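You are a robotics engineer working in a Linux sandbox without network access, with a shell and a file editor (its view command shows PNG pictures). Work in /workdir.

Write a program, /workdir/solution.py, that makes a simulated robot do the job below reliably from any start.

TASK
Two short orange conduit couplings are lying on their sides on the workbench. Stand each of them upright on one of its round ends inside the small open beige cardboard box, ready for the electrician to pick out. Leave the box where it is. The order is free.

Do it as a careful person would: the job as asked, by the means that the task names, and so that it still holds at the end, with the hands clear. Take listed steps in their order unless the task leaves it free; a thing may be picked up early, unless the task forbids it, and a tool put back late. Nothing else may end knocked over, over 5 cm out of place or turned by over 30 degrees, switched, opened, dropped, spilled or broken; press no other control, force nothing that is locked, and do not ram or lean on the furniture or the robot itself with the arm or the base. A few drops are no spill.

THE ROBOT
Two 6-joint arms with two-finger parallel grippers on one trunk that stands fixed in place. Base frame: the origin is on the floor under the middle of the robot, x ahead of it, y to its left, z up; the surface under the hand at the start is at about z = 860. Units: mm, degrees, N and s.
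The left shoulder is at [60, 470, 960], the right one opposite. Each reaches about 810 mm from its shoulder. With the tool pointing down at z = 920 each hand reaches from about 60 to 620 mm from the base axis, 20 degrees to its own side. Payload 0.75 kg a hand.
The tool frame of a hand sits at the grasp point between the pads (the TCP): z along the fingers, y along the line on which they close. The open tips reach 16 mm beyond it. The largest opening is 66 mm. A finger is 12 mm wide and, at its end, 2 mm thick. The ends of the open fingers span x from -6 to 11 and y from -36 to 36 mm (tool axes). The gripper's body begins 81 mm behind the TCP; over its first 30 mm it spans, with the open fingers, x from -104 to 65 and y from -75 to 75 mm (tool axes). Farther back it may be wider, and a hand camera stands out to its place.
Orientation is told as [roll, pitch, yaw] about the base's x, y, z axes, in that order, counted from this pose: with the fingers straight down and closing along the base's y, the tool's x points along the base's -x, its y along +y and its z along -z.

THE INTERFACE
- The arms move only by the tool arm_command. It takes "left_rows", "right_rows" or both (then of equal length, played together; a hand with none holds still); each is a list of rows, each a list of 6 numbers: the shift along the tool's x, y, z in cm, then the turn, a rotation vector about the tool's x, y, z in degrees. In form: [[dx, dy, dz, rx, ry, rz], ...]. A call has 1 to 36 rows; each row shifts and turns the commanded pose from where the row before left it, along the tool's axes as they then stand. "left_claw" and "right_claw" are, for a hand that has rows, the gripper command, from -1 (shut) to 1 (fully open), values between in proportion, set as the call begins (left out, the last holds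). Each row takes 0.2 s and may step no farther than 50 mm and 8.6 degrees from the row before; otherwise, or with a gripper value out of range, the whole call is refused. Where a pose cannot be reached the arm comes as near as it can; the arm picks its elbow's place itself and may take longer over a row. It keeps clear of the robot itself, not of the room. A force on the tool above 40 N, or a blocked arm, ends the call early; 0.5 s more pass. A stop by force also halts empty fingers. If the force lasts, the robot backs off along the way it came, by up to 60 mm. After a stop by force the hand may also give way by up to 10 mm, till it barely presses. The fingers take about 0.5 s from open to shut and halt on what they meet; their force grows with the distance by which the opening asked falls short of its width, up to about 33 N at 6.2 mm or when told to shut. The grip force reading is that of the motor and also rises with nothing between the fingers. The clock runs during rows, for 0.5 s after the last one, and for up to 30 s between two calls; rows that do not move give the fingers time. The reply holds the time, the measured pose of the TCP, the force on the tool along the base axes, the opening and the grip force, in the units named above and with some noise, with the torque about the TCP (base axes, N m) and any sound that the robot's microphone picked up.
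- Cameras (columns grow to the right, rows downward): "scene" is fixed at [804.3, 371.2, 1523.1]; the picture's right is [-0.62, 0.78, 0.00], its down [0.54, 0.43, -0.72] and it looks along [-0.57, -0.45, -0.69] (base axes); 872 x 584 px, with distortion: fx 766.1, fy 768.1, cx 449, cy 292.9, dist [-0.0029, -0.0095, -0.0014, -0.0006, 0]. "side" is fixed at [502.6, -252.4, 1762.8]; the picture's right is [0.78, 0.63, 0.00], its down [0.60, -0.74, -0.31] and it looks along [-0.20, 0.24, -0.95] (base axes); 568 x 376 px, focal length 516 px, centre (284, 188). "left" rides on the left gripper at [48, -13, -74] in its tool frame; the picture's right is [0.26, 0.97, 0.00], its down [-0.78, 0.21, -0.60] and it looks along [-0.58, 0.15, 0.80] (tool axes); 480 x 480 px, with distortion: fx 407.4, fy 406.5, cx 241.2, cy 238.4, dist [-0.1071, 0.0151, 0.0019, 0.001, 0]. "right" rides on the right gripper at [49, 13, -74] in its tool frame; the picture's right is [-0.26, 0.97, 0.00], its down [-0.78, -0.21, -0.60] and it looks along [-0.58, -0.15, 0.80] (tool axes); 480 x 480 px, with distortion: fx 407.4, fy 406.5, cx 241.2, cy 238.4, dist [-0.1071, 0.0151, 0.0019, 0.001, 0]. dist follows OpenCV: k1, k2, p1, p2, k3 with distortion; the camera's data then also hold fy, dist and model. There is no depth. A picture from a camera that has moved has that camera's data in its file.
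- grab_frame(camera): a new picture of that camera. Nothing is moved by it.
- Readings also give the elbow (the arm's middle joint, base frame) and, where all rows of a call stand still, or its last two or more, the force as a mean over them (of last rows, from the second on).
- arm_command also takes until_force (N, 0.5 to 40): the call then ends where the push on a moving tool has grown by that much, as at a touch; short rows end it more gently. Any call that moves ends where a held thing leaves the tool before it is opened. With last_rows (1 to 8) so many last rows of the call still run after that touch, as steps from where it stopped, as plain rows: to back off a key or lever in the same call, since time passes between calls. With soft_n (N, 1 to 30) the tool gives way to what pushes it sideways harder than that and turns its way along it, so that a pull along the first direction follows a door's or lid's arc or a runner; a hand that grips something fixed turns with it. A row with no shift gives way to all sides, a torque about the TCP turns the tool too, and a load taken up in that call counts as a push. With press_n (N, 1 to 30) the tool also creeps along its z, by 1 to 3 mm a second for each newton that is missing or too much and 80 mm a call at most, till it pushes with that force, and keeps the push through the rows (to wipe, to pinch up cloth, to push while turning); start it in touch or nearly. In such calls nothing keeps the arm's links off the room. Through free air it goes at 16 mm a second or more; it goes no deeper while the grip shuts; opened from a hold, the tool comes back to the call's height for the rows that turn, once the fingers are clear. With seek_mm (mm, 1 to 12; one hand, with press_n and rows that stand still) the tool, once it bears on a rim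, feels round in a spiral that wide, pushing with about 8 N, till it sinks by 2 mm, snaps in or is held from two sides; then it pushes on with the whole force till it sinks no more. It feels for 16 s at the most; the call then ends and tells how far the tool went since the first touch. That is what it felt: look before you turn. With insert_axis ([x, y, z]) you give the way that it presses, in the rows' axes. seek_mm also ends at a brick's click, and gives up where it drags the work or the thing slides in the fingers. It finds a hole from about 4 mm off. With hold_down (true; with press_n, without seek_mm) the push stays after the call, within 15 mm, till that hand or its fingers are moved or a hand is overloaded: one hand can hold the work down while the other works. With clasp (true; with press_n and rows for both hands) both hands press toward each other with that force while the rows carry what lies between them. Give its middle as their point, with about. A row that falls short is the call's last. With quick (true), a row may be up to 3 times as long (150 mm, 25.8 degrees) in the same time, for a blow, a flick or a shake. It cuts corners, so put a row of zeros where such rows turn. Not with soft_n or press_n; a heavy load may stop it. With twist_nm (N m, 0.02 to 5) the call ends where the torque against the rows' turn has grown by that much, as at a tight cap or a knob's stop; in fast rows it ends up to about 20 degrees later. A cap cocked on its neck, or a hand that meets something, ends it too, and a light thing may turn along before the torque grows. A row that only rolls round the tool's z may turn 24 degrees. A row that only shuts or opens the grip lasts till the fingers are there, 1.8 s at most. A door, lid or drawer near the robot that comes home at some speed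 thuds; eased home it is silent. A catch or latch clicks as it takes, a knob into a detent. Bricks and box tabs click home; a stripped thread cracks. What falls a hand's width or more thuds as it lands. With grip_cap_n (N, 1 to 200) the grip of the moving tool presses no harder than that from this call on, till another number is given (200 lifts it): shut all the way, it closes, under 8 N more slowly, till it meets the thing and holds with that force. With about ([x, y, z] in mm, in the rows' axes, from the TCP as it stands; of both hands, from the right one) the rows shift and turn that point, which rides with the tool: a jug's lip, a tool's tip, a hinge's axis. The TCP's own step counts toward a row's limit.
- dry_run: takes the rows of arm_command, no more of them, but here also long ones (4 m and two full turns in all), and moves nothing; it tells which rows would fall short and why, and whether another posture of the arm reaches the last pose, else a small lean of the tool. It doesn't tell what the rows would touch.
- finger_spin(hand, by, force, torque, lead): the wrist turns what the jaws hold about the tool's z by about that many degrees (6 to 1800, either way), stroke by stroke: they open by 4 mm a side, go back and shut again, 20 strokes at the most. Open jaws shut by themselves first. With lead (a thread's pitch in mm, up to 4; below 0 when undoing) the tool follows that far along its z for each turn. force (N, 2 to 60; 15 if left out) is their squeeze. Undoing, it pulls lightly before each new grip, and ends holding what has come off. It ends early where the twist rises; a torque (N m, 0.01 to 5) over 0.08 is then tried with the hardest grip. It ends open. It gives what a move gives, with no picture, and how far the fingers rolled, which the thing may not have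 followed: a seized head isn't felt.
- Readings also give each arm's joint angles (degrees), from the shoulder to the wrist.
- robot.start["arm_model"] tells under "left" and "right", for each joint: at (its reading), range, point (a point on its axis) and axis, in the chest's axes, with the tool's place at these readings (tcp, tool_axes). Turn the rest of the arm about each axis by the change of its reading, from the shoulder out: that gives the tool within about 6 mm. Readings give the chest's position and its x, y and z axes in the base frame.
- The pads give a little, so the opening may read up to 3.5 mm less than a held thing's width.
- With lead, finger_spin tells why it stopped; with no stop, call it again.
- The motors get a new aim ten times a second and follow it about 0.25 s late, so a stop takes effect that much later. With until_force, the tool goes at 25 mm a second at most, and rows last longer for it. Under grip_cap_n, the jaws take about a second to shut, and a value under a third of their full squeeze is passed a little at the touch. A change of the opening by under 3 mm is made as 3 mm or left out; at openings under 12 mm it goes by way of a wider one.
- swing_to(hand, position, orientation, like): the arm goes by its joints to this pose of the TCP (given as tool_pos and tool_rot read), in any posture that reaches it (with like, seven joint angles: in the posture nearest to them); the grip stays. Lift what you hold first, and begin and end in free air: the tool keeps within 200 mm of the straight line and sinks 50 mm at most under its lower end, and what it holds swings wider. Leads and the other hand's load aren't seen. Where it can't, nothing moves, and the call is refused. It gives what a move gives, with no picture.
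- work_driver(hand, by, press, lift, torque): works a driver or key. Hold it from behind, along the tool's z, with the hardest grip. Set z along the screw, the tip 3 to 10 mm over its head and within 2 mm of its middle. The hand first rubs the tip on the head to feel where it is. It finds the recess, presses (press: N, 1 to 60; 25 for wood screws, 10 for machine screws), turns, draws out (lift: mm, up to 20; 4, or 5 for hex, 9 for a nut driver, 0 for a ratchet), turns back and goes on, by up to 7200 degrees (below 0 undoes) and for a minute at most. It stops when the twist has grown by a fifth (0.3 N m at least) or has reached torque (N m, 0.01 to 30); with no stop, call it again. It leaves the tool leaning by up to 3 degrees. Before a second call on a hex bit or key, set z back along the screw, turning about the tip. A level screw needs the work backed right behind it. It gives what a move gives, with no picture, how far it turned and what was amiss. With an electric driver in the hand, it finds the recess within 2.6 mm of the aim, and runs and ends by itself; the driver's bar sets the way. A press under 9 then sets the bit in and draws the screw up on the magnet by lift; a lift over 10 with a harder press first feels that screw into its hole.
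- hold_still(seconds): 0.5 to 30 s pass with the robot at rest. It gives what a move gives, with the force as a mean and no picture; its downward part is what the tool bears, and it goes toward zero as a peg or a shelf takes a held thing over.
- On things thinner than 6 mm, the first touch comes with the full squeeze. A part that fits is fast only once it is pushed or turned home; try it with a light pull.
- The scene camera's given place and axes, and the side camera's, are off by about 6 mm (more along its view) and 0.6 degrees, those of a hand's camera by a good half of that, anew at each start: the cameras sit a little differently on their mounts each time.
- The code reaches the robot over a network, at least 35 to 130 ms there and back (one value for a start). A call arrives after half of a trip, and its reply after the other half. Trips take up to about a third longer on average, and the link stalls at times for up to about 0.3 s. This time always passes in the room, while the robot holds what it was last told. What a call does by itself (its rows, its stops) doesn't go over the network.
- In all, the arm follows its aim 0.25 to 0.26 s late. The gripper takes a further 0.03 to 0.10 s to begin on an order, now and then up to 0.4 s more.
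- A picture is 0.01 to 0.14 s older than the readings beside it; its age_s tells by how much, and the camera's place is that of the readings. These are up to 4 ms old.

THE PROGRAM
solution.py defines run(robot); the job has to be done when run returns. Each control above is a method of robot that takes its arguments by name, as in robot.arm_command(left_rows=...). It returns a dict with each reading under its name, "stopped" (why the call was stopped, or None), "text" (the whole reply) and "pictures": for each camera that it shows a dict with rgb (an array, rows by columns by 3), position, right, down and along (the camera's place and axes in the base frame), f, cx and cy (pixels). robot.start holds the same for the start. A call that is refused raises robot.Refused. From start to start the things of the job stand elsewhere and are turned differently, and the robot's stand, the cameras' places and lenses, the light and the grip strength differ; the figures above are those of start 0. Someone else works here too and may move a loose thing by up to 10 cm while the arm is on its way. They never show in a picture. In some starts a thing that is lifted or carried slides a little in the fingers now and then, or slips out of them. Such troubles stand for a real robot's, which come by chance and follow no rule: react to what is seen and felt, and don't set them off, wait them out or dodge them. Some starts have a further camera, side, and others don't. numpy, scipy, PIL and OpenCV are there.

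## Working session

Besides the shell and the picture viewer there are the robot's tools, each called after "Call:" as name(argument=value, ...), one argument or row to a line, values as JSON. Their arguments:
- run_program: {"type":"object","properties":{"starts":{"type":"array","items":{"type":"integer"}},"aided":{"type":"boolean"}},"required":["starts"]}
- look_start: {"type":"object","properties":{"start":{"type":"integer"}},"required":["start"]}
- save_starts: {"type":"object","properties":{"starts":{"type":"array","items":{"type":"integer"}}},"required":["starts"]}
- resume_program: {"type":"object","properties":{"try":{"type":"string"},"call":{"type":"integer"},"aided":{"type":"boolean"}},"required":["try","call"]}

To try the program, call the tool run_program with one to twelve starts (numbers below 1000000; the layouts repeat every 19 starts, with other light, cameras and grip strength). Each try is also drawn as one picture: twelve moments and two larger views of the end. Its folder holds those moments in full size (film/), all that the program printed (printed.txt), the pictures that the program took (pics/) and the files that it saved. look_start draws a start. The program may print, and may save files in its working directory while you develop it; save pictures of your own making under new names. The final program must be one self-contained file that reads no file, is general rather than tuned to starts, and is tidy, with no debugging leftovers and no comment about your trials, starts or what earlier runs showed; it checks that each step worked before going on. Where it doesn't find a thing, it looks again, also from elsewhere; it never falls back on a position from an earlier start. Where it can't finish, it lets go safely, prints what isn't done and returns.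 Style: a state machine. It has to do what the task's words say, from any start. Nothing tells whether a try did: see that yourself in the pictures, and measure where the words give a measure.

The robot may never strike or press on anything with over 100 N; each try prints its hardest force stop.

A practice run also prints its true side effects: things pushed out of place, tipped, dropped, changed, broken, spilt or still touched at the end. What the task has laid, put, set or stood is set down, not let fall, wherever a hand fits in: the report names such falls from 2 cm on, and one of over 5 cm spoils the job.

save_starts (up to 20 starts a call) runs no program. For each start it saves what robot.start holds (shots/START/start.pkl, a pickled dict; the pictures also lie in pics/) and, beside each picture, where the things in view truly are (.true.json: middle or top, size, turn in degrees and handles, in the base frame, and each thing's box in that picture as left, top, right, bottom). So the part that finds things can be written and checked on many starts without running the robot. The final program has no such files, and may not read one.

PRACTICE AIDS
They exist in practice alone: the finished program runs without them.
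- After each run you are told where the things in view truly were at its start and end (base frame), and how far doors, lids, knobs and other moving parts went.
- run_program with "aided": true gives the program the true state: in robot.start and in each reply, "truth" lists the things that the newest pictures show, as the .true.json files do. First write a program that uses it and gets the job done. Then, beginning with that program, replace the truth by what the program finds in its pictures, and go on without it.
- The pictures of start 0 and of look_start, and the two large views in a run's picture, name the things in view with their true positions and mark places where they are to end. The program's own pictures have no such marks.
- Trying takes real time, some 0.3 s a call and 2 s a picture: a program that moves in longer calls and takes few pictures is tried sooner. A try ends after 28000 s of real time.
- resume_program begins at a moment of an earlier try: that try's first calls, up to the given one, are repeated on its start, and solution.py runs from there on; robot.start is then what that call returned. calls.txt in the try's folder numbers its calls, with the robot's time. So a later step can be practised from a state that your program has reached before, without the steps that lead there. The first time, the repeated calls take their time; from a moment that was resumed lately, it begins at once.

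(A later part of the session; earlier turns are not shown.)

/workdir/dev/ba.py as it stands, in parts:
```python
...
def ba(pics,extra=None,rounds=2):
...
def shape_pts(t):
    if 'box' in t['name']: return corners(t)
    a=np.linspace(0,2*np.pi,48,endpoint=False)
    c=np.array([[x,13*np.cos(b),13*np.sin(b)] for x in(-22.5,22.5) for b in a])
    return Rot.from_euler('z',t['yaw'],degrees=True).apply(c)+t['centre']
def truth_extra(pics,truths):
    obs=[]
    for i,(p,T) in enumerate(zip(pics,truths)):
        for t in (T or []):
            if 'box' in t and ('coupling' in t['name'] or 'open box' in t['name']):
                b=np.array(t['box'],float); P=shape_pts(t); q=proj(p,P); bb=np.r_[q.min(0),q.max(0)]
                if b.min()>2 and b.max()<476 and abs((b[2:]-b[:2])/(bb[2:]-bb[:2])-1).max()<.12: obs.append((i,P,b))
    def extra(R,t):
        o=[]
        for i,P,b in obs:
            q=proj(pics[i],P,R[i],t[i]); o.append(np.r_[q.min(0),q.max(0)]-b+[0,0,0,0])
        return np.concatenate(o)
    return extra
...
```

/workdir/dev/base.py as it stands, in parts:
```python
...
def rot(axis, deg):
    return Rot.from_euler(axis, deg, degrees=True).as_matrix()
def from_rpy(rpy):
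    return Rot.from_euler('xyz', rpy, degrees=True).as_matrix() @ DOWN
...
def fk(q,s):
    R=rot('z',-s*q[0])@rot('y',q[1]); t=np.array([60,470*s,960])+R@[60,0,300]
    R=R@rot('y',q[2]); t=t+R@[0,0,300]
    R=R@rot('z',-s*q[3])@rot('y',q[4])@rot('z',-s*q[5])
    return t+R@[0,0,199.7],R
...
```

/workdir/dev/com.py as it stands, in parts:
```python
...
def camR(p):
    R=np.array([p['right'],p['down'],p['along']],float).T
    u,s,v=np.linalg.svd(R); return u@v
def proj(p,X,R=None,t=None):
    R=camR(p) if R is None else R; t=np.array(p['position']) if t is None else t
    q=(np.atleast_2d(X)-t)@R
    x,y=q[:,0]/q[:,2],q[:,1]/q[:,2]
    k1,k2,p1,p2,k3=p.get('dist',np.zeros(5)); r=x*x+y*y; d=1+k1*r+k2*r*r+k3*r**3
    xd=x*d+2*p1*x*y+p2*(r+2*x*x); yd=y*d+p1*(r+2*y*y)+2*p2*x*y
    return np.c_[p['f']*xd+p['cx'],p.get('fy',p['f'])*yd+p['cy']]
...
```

View /workdir/pics/m2.png

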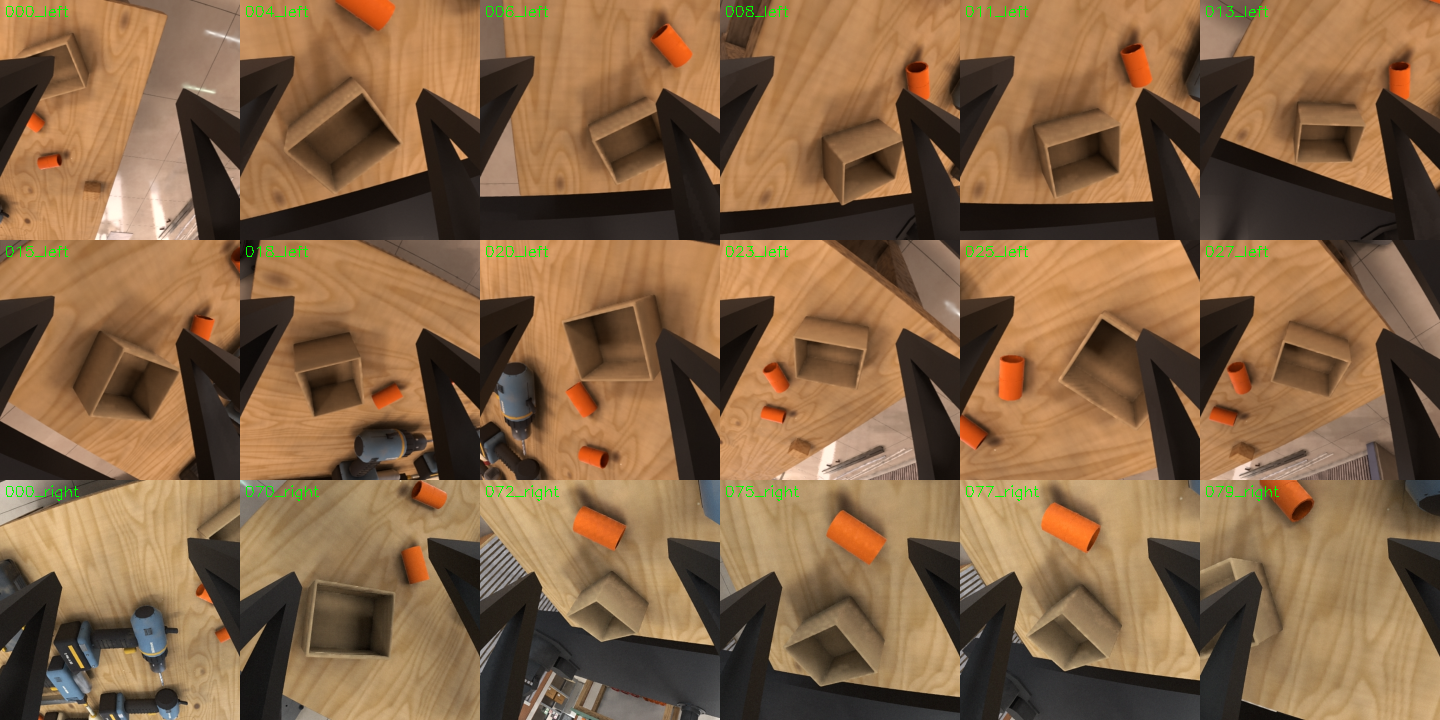

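View /workdir/pics/m.png

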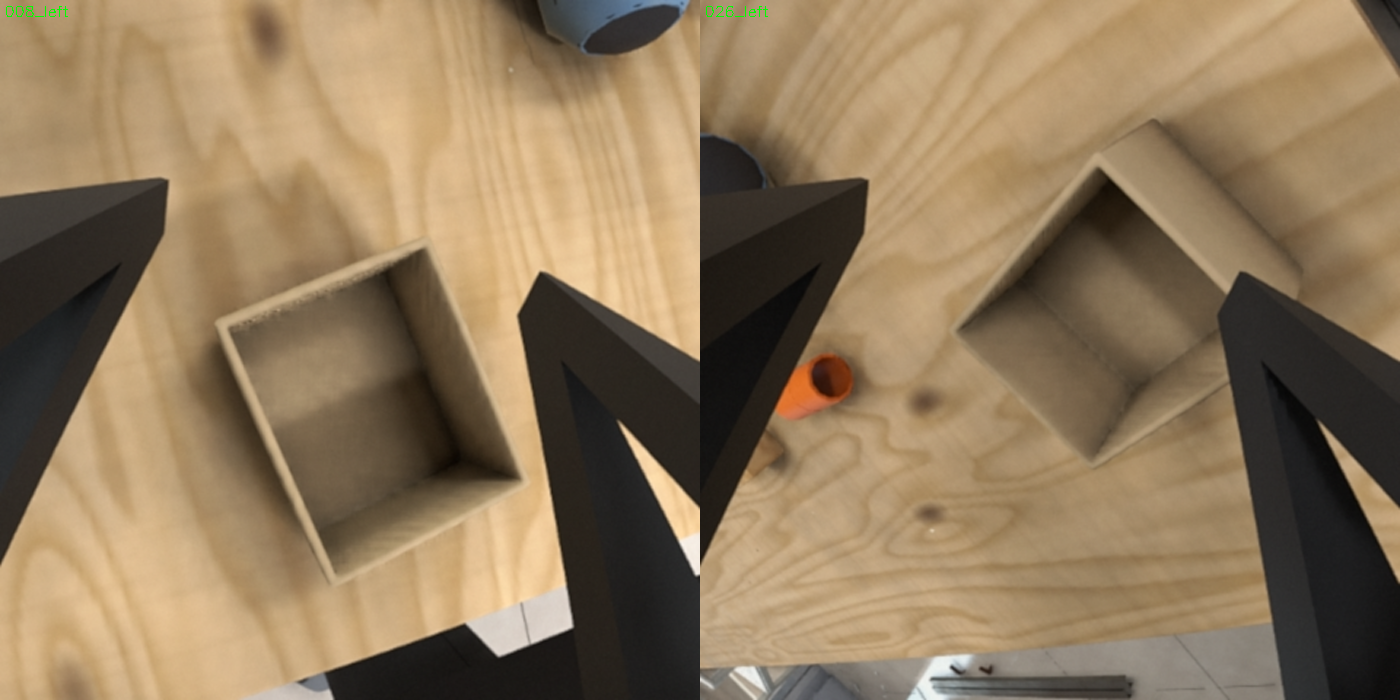

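```bash
cd /workdir; python3 - <<'E'
s=open('dev/ba.py').read()
a=s.index('def truth_extra'); b=s.index("    def extra(R,t):")
s=s[:a]+'''def truth_extra(pics,truths):
    obs=[]
    for i,(p,T) in enumerate(zip(pics,truths)):
        im=cv2.GaussianBlur(p['rgb'].astype(np.float32),(0,0),.7)+8; c=np.log(im[...,0]/im[...,1]); w=np.median(c[im.mean(2)>80])
        n,lab,st,cen=cv2.connectedComponentsWithStats((c>w+.27).astype(np.uint8))
        for t in (T or []):
            if 'coupling' in t['name']:
                P=shape_pts(t); q=proj(p,P); bb=np.r_[q.min(0),q.max(0)]
                for k in range(1,n):
                    b=np.r_[st[k,:2]-.5,st[k,:2]+st[k,2:4]-.5]
                    if b.min()>2 and b.max()<476 and abs((b[2:]-b[:2])/(bb[2:]-bb[:2])-1).max()<.12 and abs(b-bb).max()<50: obs.append((i,P,b))
'''+s[b:]
open('dev/ba.py','w').write(s)
E
time python3 -m dev.ba runs/004_start9;  python3 -m dev.ba runs/004_start4 | tail -33
```

```text
matches 18485 med 0.26
matches 18476 med 0.26
[[ 1.1  0.  -0.6  0.1]
 [-1.1  0.4 -0.3  0.3]
 [ 0.6 -0.2 -1.5 -0.4]
 [ 0.4  0.6 -0.7 -0.2]
 [ 0.7  0.3 -0.3 -0.3]
 [-0.9  0.7 -0.7  0.7]
 [ 1.  -0.2 -0.1  0.9]
 [ 0.1  0.3  0.  -0.9]] [ 0.3  0.3 -0.3 -0. ]
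0 l 1472 dcam [-6.2 -1.9  4.1] dtcp [-6.4 -4.2  4.2] rot [-1.3  0.1 -0.9] [  64.    6.    0.   98.  -42.   45. -137.]
1 l 1079 dcam [-2.6  1.   4.8] dtcp [-1.  -0.8  5.7] rot [-1.3 -1.   0.4] [  40.    6.    0.  104.    6.   38. -136.]
2 l 1168 dcam [-5.9 -1.4  4.7] dtcp [-5.8 -3.7  5.2] rot [-1.5 -0.2 -0.6] [  58.    8.    0.  103.  -33.   38. -126.]
3 l 1417 dcam [-1.6 -0.7  2.8] dtcp [-0.1 -2.5  3.3] rot [-1.3 -1.   0.3] [  41.   35.    0.   51.   -0.   92. -101.]
4 l 1153 dcam [-2.5  0.1  2.8] dtcp [-0.8 -1.6  3.8] rot [-1.3 -1.1  0.4] [ 39.  16.   0.  83.   1.  72. -89.]
5 l 1248 dcam [-3.9 -1.   2.3] dtcp [-2.4 -1.7  3.7] rot [-1.2 -0.8  0.8] [ 52.   5.   0. 102.  16.  58.  21.]
6 l 1405 dcam [-3.5 -0.8  2.7] dtcp [-2.  -1.3  3.8] rot [-1.  -0.9  1.1] [47.  7.  0. 99. 25. 59. 37.]
7 l 1438 dcam [-4.3 -2.7  3. ] dtcp [-3.8 -4.1  3.2] rot [-1.4 -0.4  0.4] [62. 22.  0. 70.  2. 83. 62.]
8 l 1678 dcam [-2.3 -0.7  4.7] dtcp [-1.2 -2.1  4.8] rot [-1.1 -0.7  1. ] [42. 22.  0. 69. 26. 71. 94.]
9 l 1352 dcam [-4.9 -2.2  4.7] dtcp [-4.5 -3.8  4.7] rot [-1.5 -0.3  0.2] [62. 12.  0. 95. -6. 50. 97.]
10 l 1393 dcam [-4.5 -3.1  4.4] dtcp [-4.1 -4.8  3.9] rot [-1.4 -0.3  0.1] [ 62.  24.   0.  73.  -8.  69. 105.]
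11 l 1410 dcam [-5.8 -2.8  4.2] dtcp [-5.8 -4.6  3.6] rot [-1.5  0.  -0.1] [ 74.  19.   0.  82. -16.  65. 107.]
12 l 1701 dcam [-4.4 -2.9  4.7] dtcp [-4.1 -4.8  4.1] rot [-1.5 -0.2  0.1] [ 67.  30.   0.  57.  -7.  79. 114.]
13 l 1718 dcam [-3.3 -0.3  5.8] dtcp [-2.4 -2.3  5.9] rot [-1.3 -0.7  0.6] [ 49.  14.   0.  80.  13.  56. 126.]
14 l 1586 dcam [-0.6  3.1  3.5] dtcp [1.2 1.7 3.2] rot [-0.3 -0.7  1.5] [ 21.  16.   0.  92.  49.  60. 131.]
15 l 1643 dcam [-1.8 -0.4  5.6] dtcp [-0.6 -2.7  5.1] rot [-1.3 -0.9  0.7] [ 36.  45.   0.  26.  20.  94. 158.]
16 r 1252 dcam [-9.   9.4  8.5] dtcp [-4.4  8.8  9.2] rot [-0.8 -2.9  2.6] [  70.   29.    0.   67.  -34.   59. -144.]
17 r 834 dcam [-1.7  6.4  7.9] dtcp [0.7 4.7 7. ] rot [-0.9 -2.5  2.3] [  58.   33.    0.   56.  -18.   73. -110.]
18 r 634 dcam [1.6 2.  4.6] dtcp [1.9 0.4 3. ] rot [-1.1 -2.5  2.3] [ 46.  27.   0.  66.   4.  74. -78.]
19 r 959 dcam [1.3 2.3 3.1] dtcp [2.3 0.8 1.5] rot [-0.8 -2.4  1.8] [ 48.  35.   0.  48.   6.  88. -78.]
20 r 900 dcam [0.2 0.5 3.4] dtcp [1.1 0.8 3.8] rot [-0.4 -2.5  2.4] [ 58.  22.   0.  70.  -5.  82. -37.]
21 r 1025 dcam [0.4 1.5 4.3] dtcp [-0.4  2.8  5.3] rot [-0.1 -2.5  3.2] [ 67.  13.   0.  92. -18.  60. -31.]
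22 r 829 dcam [ 0.8 -0.1  2.4] dtcp [1.1 0.8 3.1] rot [-0.1 -2.6  2.7] [ 61.  13.   0.  88.  -4.  72. -31.]
23 r 658 dcam [-4.6 -0.8 -1.3] dtcp [-2.4  1.3  1.5] rot [ 0.1 -3.1  2.3] [62. 19.  0. 78.  8. 69. 30.]
24 r 86 dcam [-6.7  0.2 -0.2] dtcp [-3.2  2.4  2.6] rot [ 0.6 -2.9  1.6] [69. 37.  0. 42.  2. 94. 60.]
25 r 1072 dcam [-9.5  2.6  0.6] dtcp [-5.   3.8  2.9] rot [-0.  -3.3  1.7] [64. 37.  0. 53. 14. 67. 84.]
26 r 995 dcam [-9.9  5.1 -1. ] dtcp [-5.1  3.6 -1.1] rot [-1.1 -3.4  1.1] [48. 35.  0. 59. 43. 64. 86.]
27 r 1023 dcam [-9.3  2.7 -0.1] dtcp [-4.5  3.4  1.9] rot [-0.3 -3.4  1.8] [58. 35.  0. 59. 17. 62. 87.]
28 r 1189 dcam [-7.8  4.3  1.4] dtcp [-2.7  4.3  2.6] rot [-0.3 -3.3  1.3] [ 59.  33.   0.  51.  16.  72. 108.]
29 r 694 dcam [-10.3   4.    3. ] dtcp [-5.8  5.5  6. ] rot [-0.1 -3.3  1.7] [ 70.  34.   0.  52.  -8.  63. 116.]
30 r 1111 dcam [-10.    4.5   3.1] dtcp [-5.2  5.5  5.3] rot [-0.2 -3.3  1.8] [ 66.  35.   0.  53.   1.  60. 117.]
31 r 830 dcam [-11.8   5.4   3.7] dtcp [-7.1  7.1  6.3] rot [-0.3 -3.3  2.5] [ 68.  23.   0.  79. -10.  42. 130.]
 [ 0.3 -0.5 -0.1  1. ]] [-0.  -0.  -0.3  0.2]
0 l 964 dcam [-0.1 -2.2  1.8] dtcp [-0.2  1.8  1. ] rot [ 1.9 -0.4 -2.2] [  50.   27.    0.   69.    2.   64. -150.]
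1 l 1154 dcam [ 0.  -2.8  1.4] dtcp [-0.4  1.1  0.8] rot [ 2.1 -0.1 -2. ] [  46.   20.    0.   72.   -7.   70. -140.]
2 l 1292 dcam [ 0.7 -3.3  2.3] dtcp [-1.4 -0.2  0.3] rot [ 1.9 -0.3 -2.5] [  34.    8.    0.  105.   16.   39. -138.]
3 l 937 dcam [ 1.1 -2.8  2.9] dtcp [-0.1  0.7  0.9] rot [ 2.3 -0.4 -2.1] [  44.   11.    0.   94.   -2.   46. -121.]
4 l 1247 dcam [ 2.5 -3.1  3.1] dtcp [0.8 0.3 1.9] rot [ 1.7  0.1 -2.2] [  38.   21.    0.   68.    3.   81. -117.]
5 l 1070 dcam [ 3.3 -1.5  4.3] dtcp [2.3 1.1 2.1] rot [ 2.5 -0.6 -1.7] [ 57.   3.   0. 110. -26.  46. -60.]
6 l 1393 dcam [5.8 1.2 4.6] dtcp [4.2 2.2 3. ] rot [ 2.1  0.  -2. ] [ 59.   2.   0. 102. -16.  69. -15.]
7 l 1365 dcam [ 1.8  5.1 -1. ] dtcp [ 1.1  4.2 -1. ] rot [ 1.  -0.8 -2.7] [ 46.   7.   0. 102.  33.  54.  25.]
8 l 1220 dcam [2.  4.8 0.7] dtcp [3.4 5.1 1.8] rot [ 1.7 -0.6 -2.1] [71. 20.  0. 70. -4. 80. 92.]
9 l 1540 dcam [-1.1  4.2 -0.7] dtcp [ 0.6  5.1 -0.1] rot [ 1.3 -0.8 -2.4] [53. 28.  0. 67. 16. 68. 95.]
10 l 1203 dcam [1.3 3.6 1.3] dtcp [2.9 4.4 2.4] rot [ 1.5 -0.3 -1.9] [ 68.  42.   0.  31.  -0. 104. 104.]
11 l 1642 dcam [-3.5  1.1 -1.2] dtcp [-2.2  3.5 -1.4] rot [ 1.4 -1.  -2.4] [ 39.  22.   0.  73.  27.  59. 123.]
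12 l 1377 dcam [-2.5  0.5  0.1] dtcp [-1.1  3.6  0.5] rot [ 1.5 -0.4 -2.1] [ 46.  48.   0.  28.   9.  90. 153.]
13 l 1636 dcam [-1.1  1.8 -0.7] dtcp [0.8 4.  1.2] rot [ 2.3 -0.8 -1.4] [ 73.  32.   0.  56. -24.  75. 158.]
14 l 1456 dcam [-2.9 -1.3 -1. ] dtcp [-1.8  2.1 -1.6] rot [ 2.1 -1.  -2.1] [ 49.   5.   0.  97.  10.  40. 163.]
15 l 1154 dcam [-2.  -0.1  0.6] dtcp [-0.6  3.   1.7] rot [ 1.9 -0.2 -1.9] [ 56.  44.   0.  37.  -8.  88. 168.]
16 r 1252 dcam [ 11.7 -11.8  -4.5] dtcp [  6.9 -12.5  -6. ] rot [ 0.1  2.9 -1.8] [  76.   44.    0.   44.  -44.   72. -156.]
17 r 1043 dcam [ 2.8 -5.1  0.8] dtcp [ 0.2 -4.1  4.3] rot [ 1.1  2.8 -0. ] [  36.   43.    0.   44.   24.   79. -138.]
18 r 856 dcam [ 4.3 -6.1 -2.3] dtcp [ 0.5 -5.   0.1] rot [ 0.6  3.1 -0.5] [  48.   44.    0.   42.    3.   75. -137.]
19 r 840 dcam [ 3.3 -5.9 -1.9] dtcp [ 0.3 -4.4  0.9] rot [ 0.9  3.1 -0.7] [  44.   33.    0.   63.   12.   62. -136.]
20 r 1140 dcam [  7.5 -10.7  -4.8] dtcp [  3.9 -10.   -4.4] rot [ 0.3  2.8 -2.2] [  58.   19.    0.   91.  -26.   42. -130.]
21 r 956 dcam [ 4.2 -6.  -2.7] dtcp [ 1.8 -4.9 -1.4] rot [ 0.7  3.1 -1.1] [  47.   18.    0.   78.   -3.   56. -106.]
22 r 970 dcam [ 5.5 -5.9 -0.8] dtcp [ 2.4 -5.4 -0.2] rot [ 0.3  2.9 -0.7] [ 54.  32.   0.  50.  -5.  92. -71.]
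23 r 827 dcam [ 5.9 -5.   2.5] dtcp [ 3.  -4.7  2.8] rot [ 0.2  3.  -0.4] [ 50.  36.   0.  50.   9.  89. -51.]
24 r 1020 dcam [ 7.1 -8.9 -0.9] dtcp [  8.4 -11.1  -2.3] rot [-0.1  1.9 -3.1] [ 71.   4.   0. 113. -48.  51. -16.]
25 r 987 dcam [ 7.5 -5.2  4.2] dtcp [ 4.8 -5.3  2.3] rot [ 0.4  3.3 -0.8] [ 50.   4.   0. 104.  22.  56.  -3.]
26 r 1009 dcam [ 8.9 -9.5  2.9] dtcp [ 4.1 -9.7  0.4] rot [ 0.2  3.5 -0.6] [57. 26.  0. 72. 14. 59. 75.]
27 r 1045 dcam [  8.9 -10.9   3.4] dtcp [  4.2 -10.9   1.6] rot [-0.   3.2  0.2] [58. 39.  0. 39. 14. 85. 81.]
28 r 841 dcam [  9.7 -10.6   3.9] dtcp [  5.2 -11.9   1.4] rot [-0.6  3.3 -0.7] [70. 40.  0. 44. -2. 85. 90.]
29 r 1102 dcam [  7.5 -10.1   2.4] dtcp [ 2.5 -8.6  3.2] rot [1.  3.2 0.4] [ 46.  39.   0.  54.  40.  66. 102.]
30 r 515 dcam [  9.8 -11.    2.2] dtcp [  5.2 -12.5  -0.4] rot [-0.5  3.3 -1.1] [ 71.  37.   0.  54. -10.  73. 108.]
31 r 1165 dcam [ 11.6 -11.2   0.4] dtcp [  7.1 -13.   -2.5] rot [-0.5  3.3 -1.3] [ 73.  29.   0.  66. -12.  53. 119.]
real	0m47.468s
user	1m12.362s
sys	0m2.346s
```

```bash
cd /workdir; cat > dev/fit.py <<'E'
from dev.com import *
from dev.base import fk, rot, from_rpy
def frames(q,s):
    A=[];P=[]
    t=np.array([60,470*s,960.]); A.append(np.array([0,0,-s]));P.append(t)
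    R=rot('z',-s*q[0]); A.append(R[:,1]);P.append(t)
    R=R@rot('y',q[1]); t=t+R@[60,0,300]; A.append(R[:,1]);P.append(t)
    R=R@rot('y',q[2]); t=t+R@[0,0,300]; A.append(-s*R[:,2]);P.append(t)
    R=R@rot('z',-s*q[3]); A.append(R[:,1]);P.append(t)
    R=R@rot('y',q[4]); A.append(-s*R[:,2]);P.append(t)
    R=R@rot('z',-s*q[5])
    return np.array(A),np.array(P),t+R@[0,0,199.7],R
def grav(q,s):
    A,P,t,R=frames(q,s)
    M=[(0.8,(P[1]+P[2])/2+(P[2]-P[1])*.2,1),(0.32,P[2]+(P[3]-P[2])*.35,2),(0.41,P[2]+(P[3]-P[2])*.85,3),(.11,P[4]+R[:,2]*40,4),(.55,P[4]+R[:,2]*100-R[:,0]*12,5)]
    return np.array([sum(m*A[j]@np.cross(c-P[j],[0,0,-9.81])/1000 for m,c,k in M if k>=j) for j in range(6)])
if __name__=='__main__':
  import sys
  for run in sys.argv[1:]:
    d=pickle.load(open(run+'/ba.pkl','rb'))
    for h,s in(('left',1),('right',-1)):
        O=[o for o in d['out'] if o['hand']==h and o['cnt']>300]
        Q=np.array([np.delete(o['r'][h+'_joint angles'],2) for o in O]); G=np.array([grav(q,s) for q in Q]); Sg=np.clip((np.array([o['qc'] for o in O])-Q)/[.15,.8,.4,.2,.25,.25],-1,1)
        RT=[from_rpy(o['r'][h+'_tool_rot']) for o in O]
        for name,use in(('off',[1,0,0,0,0]),('off+cam',[1,1,0,0,0]),('off+cam+gauge',[1,1,0,0,1]),('+grav',[1,1,1,0,1]),('+back',[1,1,1,1,1])):
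            def res(x,pr=True):
                x=x.reshape(5,6)*np.array(use)[:,None]; o_=[]
                for o,q,g,sg,Rt in zip(O,Q,G,Sg,RT):
                    p,R=fk(q+x[0]+x[2]*g+x[3]*sg,s); p0,R0=fk(q,s)
                    c=R0.T@(o['pic']['position']-p0); C=R0.T@camR(o['pic'])
                    W=Rot.from_rotvec(np.radians(x[4,3:])).as_matrix()
                    t=W@(p+R@(c+x[1,:3])-[400,0,860])+[400,0,860]+x[4,:3]; Rc=W@R@Rot.from_rotvec(np.radians(x[1,3:])).as_matrix()@C
                    o_.append(np.r_[t-o['t'],4*np.degrees(Rot.from_matrix(Rc@o['R'].T).as_rotvec())])
                return np.r_[np.ravel(o_),x.ravel()*.15] if pr else np.array(o_)
            o=least_squares(res,np.zeros(30)); r=res(o.x,False)
            print(h,name,'rms',np.sqrt((r**2).mean(0)).round(2)/[1,1,1,4,4,4], '|', ' '.join(str(np.round(v,2).tolist()) for v,u in zip(o.x.reshape(5,6),use) if u))
E
python3 -m dev.fit runs/004_start9 runs/004_start4
```

```text
left off rms [1.1 1.7 0.6 0.2 0.1 0.1] | [0.38, -0.89, 0.82, 0.13, -1.55, 0.7]
left off+cam rms [0.7 1.1 0.5 0.1 0.1 0.1] | [0.36, -0.65, 0.94, 0.14, -1.82, 0.3] [1.24, -0.78, -2.83, 0.0, -0.01, -0.35]
left off+cam+gauge rms [0.3 0.1 0.2 0.  0.  0. ] | [0.29, -0.12, 0.25, 0.23, -1.68, -0.13] [1.2, -0.21, -2.3, -0.1, -0.0, -0.25] [-1.66, 2.13, 0.94, -0.04, 0.03, 0.47]
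left +grav rms [0.3 0.1 0.2 0.  0.  0. ] | [0.29, -0.08, 0.11, 0.22, -1.65, -0.11] [1.24, -0.22, -2.47, -0.1, -0.01, -0.24] [-0.0, -0.01, 0.03, -0.17, -0.24, -0.26] [-1.9, 2.45, -0.15, 0.04, 0.1, 0.47]
left +back rms [0.2 0.1 0.1 0.  0.  0. ] | [0.29, -0.03, 0.05, 0.23, -1.65, -0.13] [1.23, -0.21, -2.45, -0.1, -0.01, -0.24] [0.0, -0.01, 0.04, -0.15, -0.17, -0.11] [0.01, 0.01, 0.01, 0.03, -0.0, 0.05] [-1.82, 2.35, 0.27, 0.0, 0.07, 0.47]
right off rms [1.8 1.9 0.5 0.2 0.2 0.2] | [1.15, -0.41, 0.2, -2.52, -0.95, -1.02]
right off+cam rms [0.3 0.3 0.4 0.1 0.1 0. ] | [1.1, -0.11, 0.09, -2.48, -1.08, -0.97] [3.03, -0.16, -1.84, -0.17, -0.19, -0.06]
right off+cam+gauge rms [0.3 0.3 0.4 0.1 0.1 0. ] | [1.2, -0.26, 0.07, -2.69, -1.11, -0.93] [3.0, -0.29, -1.59, -0.16, -0.2, -0.12] [-0.63, -0.63, -1.78, -0.07, 0.31, -0.12]
right +grav rms [0.3 0.3 0.3 0.1 0.1 0. ] | [1.19, -0.04, -0.04, -2.68, -1.08, -0.94] [2.94, -0.32, -1.37, -0.15, -0.2, -0.12] [0.0, -0.02, 0.02, 0.16, -0.23, 0.3] [-0.66, -0.68, -0.65, -0.01, 0.26, -0.11]
right +back rms [0.3 0.3 0.3 0.1 0.1 0. ] | [1.2, -0.02, 0.05, -2.7, -1.1, -0.92] [2.96, -0.25, -1.41, -0.16, -0.19, -0.11] [0.0, -0.01, -0.01, 0.23, -0.01, 0.51] [-0.01, 0.01, -0.03, -0.01, -0.04, 0.04] [-0.6, -0.61, -0.62, 0.02, 0.25, -0.09]
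left off rms [1.4 1.6 0.7 0.1 0.1 0.1] | [0.05, 0.33, -0.86, -0.85, 1.66, -2.21]
left off+cam rms [0.6 0.7 0.7 0.1 0.1 0.1] | [-0.04, 0.6, -0.82, -0.8, 1.37, -2.7] [-0.8, 1.46, -2.81, 0.02, 0.01, -0.45]
left off+cam+gauge rms [0.2 0.2 0.2 0.  0.  0. ] | [-0.05, 0.0, 0.01, -0.8, 1.18, -1.93] [-0.8, 2.22, -2.73, 0.03, 0.04, 0.25] [1.79, -2.46, -0.29, 0.02, 0.01, -0.08]
left +grav rms [0.2 0.2 0.2 0.  0.  0. ] | [-0.05, 0.08, 0.28, -0.81, 1.16, -1.95] [-0.77, 2.22, -2.83, 0.02, 0.04, 0.24] [0.0, -0.01, -0.09, -0.12, -0.03, -0.27] [1.56, -2.14, -0.91, 0.09, 0.06, -0.07]
left +back rms [0.2 0.2 0.2 0.  0.  0. ] | [-0.05, 0.07, 0.34, -0.81, 1.16, -1.93] [-0.79, 2.21, -2.75, 0.02, 0.04, 0.22] [0.0, -0.01, -0.11, -0.12, -0.03, -0.41] [-0.01, 0.0, 0.02, -0.01, 0.01, -0.04] [1.55, -2.13, -0.76, 0.09, 0.05, -0.08]
right off rms [2.1 3.2 1.1 0.4 0.3 0.3] | [-1.58, 0.03, -0.29, 2.87, 1.93, -0.74]
right off+cam rms [1.  1.2 1.4 0.4 0.3 0.3] | [-1.64, -0.1, -0.26, 2.89, 2.0, -1.66] [-2.29, -1.94, 0.81, 0.2, 0.16, 0.96]
right off+cam+gauge rms [0.2 0.2 0.2 0.  0.  0. ] | [-1.3, -0.52, 0.14, 2.22, 1.82, -0.1] [-2.5, -1.25, 0.63, 0.1, 0.13, 0.5] [0.79, 0.79, -1.94, 0.08, 0.49, 0.83]
right +grav rms [0.2 0.2 0.2 0.  0.  0. ] | [-1.3, -0.59, 0.34, 2.22, 1.8, -0.11] [-2.51, -1.26, 0.66, 0.1, 0.14, 0.5] [-0.0, 0.01, -0.05, 0.05, 0.19, 0.45] [0.93, 0.98, -1.59, 0.12, 0.46, 0.82]
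right +back rms [0.2 0.2 0.2 0.  0.  0. ] | [-1.3, -0.58, 0.31, 2.22, 1.78, -0.11] [-2.51, -1.26, 0.67, 0.1, 0.14, 0.51] [0.0, 0.01, -0.04, 0.04, 0.2, 0.22] [0.01, -0.0, 0.0, -0.0, -0.01, -0.02] [0.93, 0.98, -1.39, 0.13, 0.46, 0.82]
```

```bash
cd /workdir; cat > t5.py <<'E'
from dev.com import *
from dev.fit import frames, grav
np.set_printoptions(precision=2)
for run in ['runs/004_start9','runs/004_start4']:
  d=pickle.load(open(run+'/out.pkl','rb'))
  for log,h,s in zip(d['logs'],('left','right'),(1,-1)):
    T=[];E=[];D=[];G=[]
    for l in log:
        A,P,t,R=frames(l['q'],s); r=l['r']; F=np.array(r.get(h+'_mean force',r[h+'_contact_force'])); M=np.array(r[h+'_torque'])
        T.append([a@(np.cross(t-p,F)/1000+M) for a,p in zip(A,P)]); E.append(l['qc']-l['q']); D.append(l['q']-l['q0']); G.append(grav(l['q'],s))
    T,E,D,G=map(np.array,(T,E,D,G)); k=np.array([abs(l['qc'][0]-10)>1 for l in log])
    print(run,h)
    for j in range(6):
        c=np.polyfit(T[k,j],E[k,j],1); up=k&(D[:,j]>1); dn=k&(D[:,j]<-1)
        print('  j',j,'deg/Nm,off',c,'res',np.std(np.polyval(c,T[k,j])-E[k,j]).round(2),'lag up',E[up,j].mean().round(2),E[up,j].std().round(2),'dn',E[dn,j].mean().round(2),E[dn,j].std().round(2), 'park resid',(E[~k,j]-np.polyval(c,T[~k,j])))
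E
python3 t5.py
```

```text
runs/004_start9 left
  j 0 deg/Nm,off [-0.03  0.07] res 0.17 lag up 0.09 0.19 dn 0.01 0.16 park resid [1.13]
  j 1 deg/Nm,off [-0.18 -0.16] res 0.76 lag up 0.57 0.31 dn -1.24 0.18 park resid [-0.28]
  j 2 deg/Nm,off [-0.09 -0.07] res 0.33 lag up 0.23 0.29 dn -0.36 0.46 park resid [-0.57]
  j 3 deg/Nm,off [-0.55 -0.15] res 0.19 lag up -0.11 0.29 dn -0.11 0.22 park resid [-0.82]
  j 4 deg/Nm,off [ 0.01 -0.04] res 0.31 lag up 0.09 0.38 dn -0.21 0.2 park resid [0.46]
  j 5 deg/Nm,off [-3.62  0.08] res 0.26 lag up 0.27 0.3 dn -0.13 0.38 park resid [1.11]
runs/004_start9 right
  j 0 deg/Nm,off [0.01 0.06] res 0.18 lag up 0.17 0.12 dn -0.11 0.09 park resid [1.24]
  j 1 deg/Nm,off [-0.04 -0.68] res 1.04 lag up 0.45 0.21 dn -1.68 0.24 park resid [-0.23]
  j 2 deg/Nm,off [-0.07  0.08] res 0.39 lag up 0.49 0.24 dn -0.36 0.44 park resid [-0.09]
  j 3 deg/Nm,off [0.15 0.11] res 0.18 lag up 0.16 0.17 dn 0.07 0.2 park resid [-1.22]
  j 4 deg/Nm,off [ 0.   -0.26] res 0.26 lag up -0.06 0.24 dn -0.39 0.2 park resid [-0.23]
  j 5 deg/Nm,off [-2.6   0.05] res 0.16 lag up 0.17 0.19 dn -0.2 0.09 park resid [1.1]
runs/004_start4 left
  j 0 deg/Nm,off [-0.07  0.1 ] res 0.14 lag up 0.17 0.16 dn 0.07 0.15 park resid [0.71]
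  j 1 deg/Nm,off [-0.06 -0.25] res 1.02 lag up 0.8 0.24 dn -1.61 0.32 park resid [-0.26]
  j 2 deg/Nm,off [-0.13 -0.08] res 0.31 lag up 0.43 0.15 dn -0.91 0.57 park resid [-0.44]
  j 3 deg/Nm,off [-0.39 -0.18] res 0.24 lag up -0.08 0.17 dn -0.32 0.32 park resid [-0.7]
  j 4 deg/Nm,off [ 0.05 -0.04] res 0.37 lag up 0.39 0.39 dn -0.32 0.17 park resid [0.49]
  j 5 deg/Nm,off [-2.38  0.19] res 0.25 lag up 0.39 0.28 dn -0.14 0.28 park resid [0.84]
runs/004_start4 right
  j 0 deg/Nm,off [0.01 0.03] res 0.12 lag up 0.07 0.12 dn -0.03 0.09 park resid [1.37]
  j 1 deg/Nm,off [ 0.38 -0.9 ] res 0.74 lag up 0.69 0.19 dn -1.61 0.36 park resid [0.05]
  j 2 deg/Nm,off [-0.06 -0.09] res 0.3 lag up 0.28 0.17 dn -0.55 0.36 park resid [-0.29]
  j 3 deg/Nm,off [-0.05  0.  ] res 0.21 lag up 0.09 0.18 dn -0.05 0.22 park resid [-1.]
  j 4 deg/Nm,off [ 0.01 -0.03] res 0.29 lag up 0.22 0.14 dn -0.26 0.2 park resid [0.25]
  j 5 deg/Nm,off [-2.14  0.1 ] res 0.21 lag up 0.16 0.21 dn -0.18 0.17 park resid [1.32]
```

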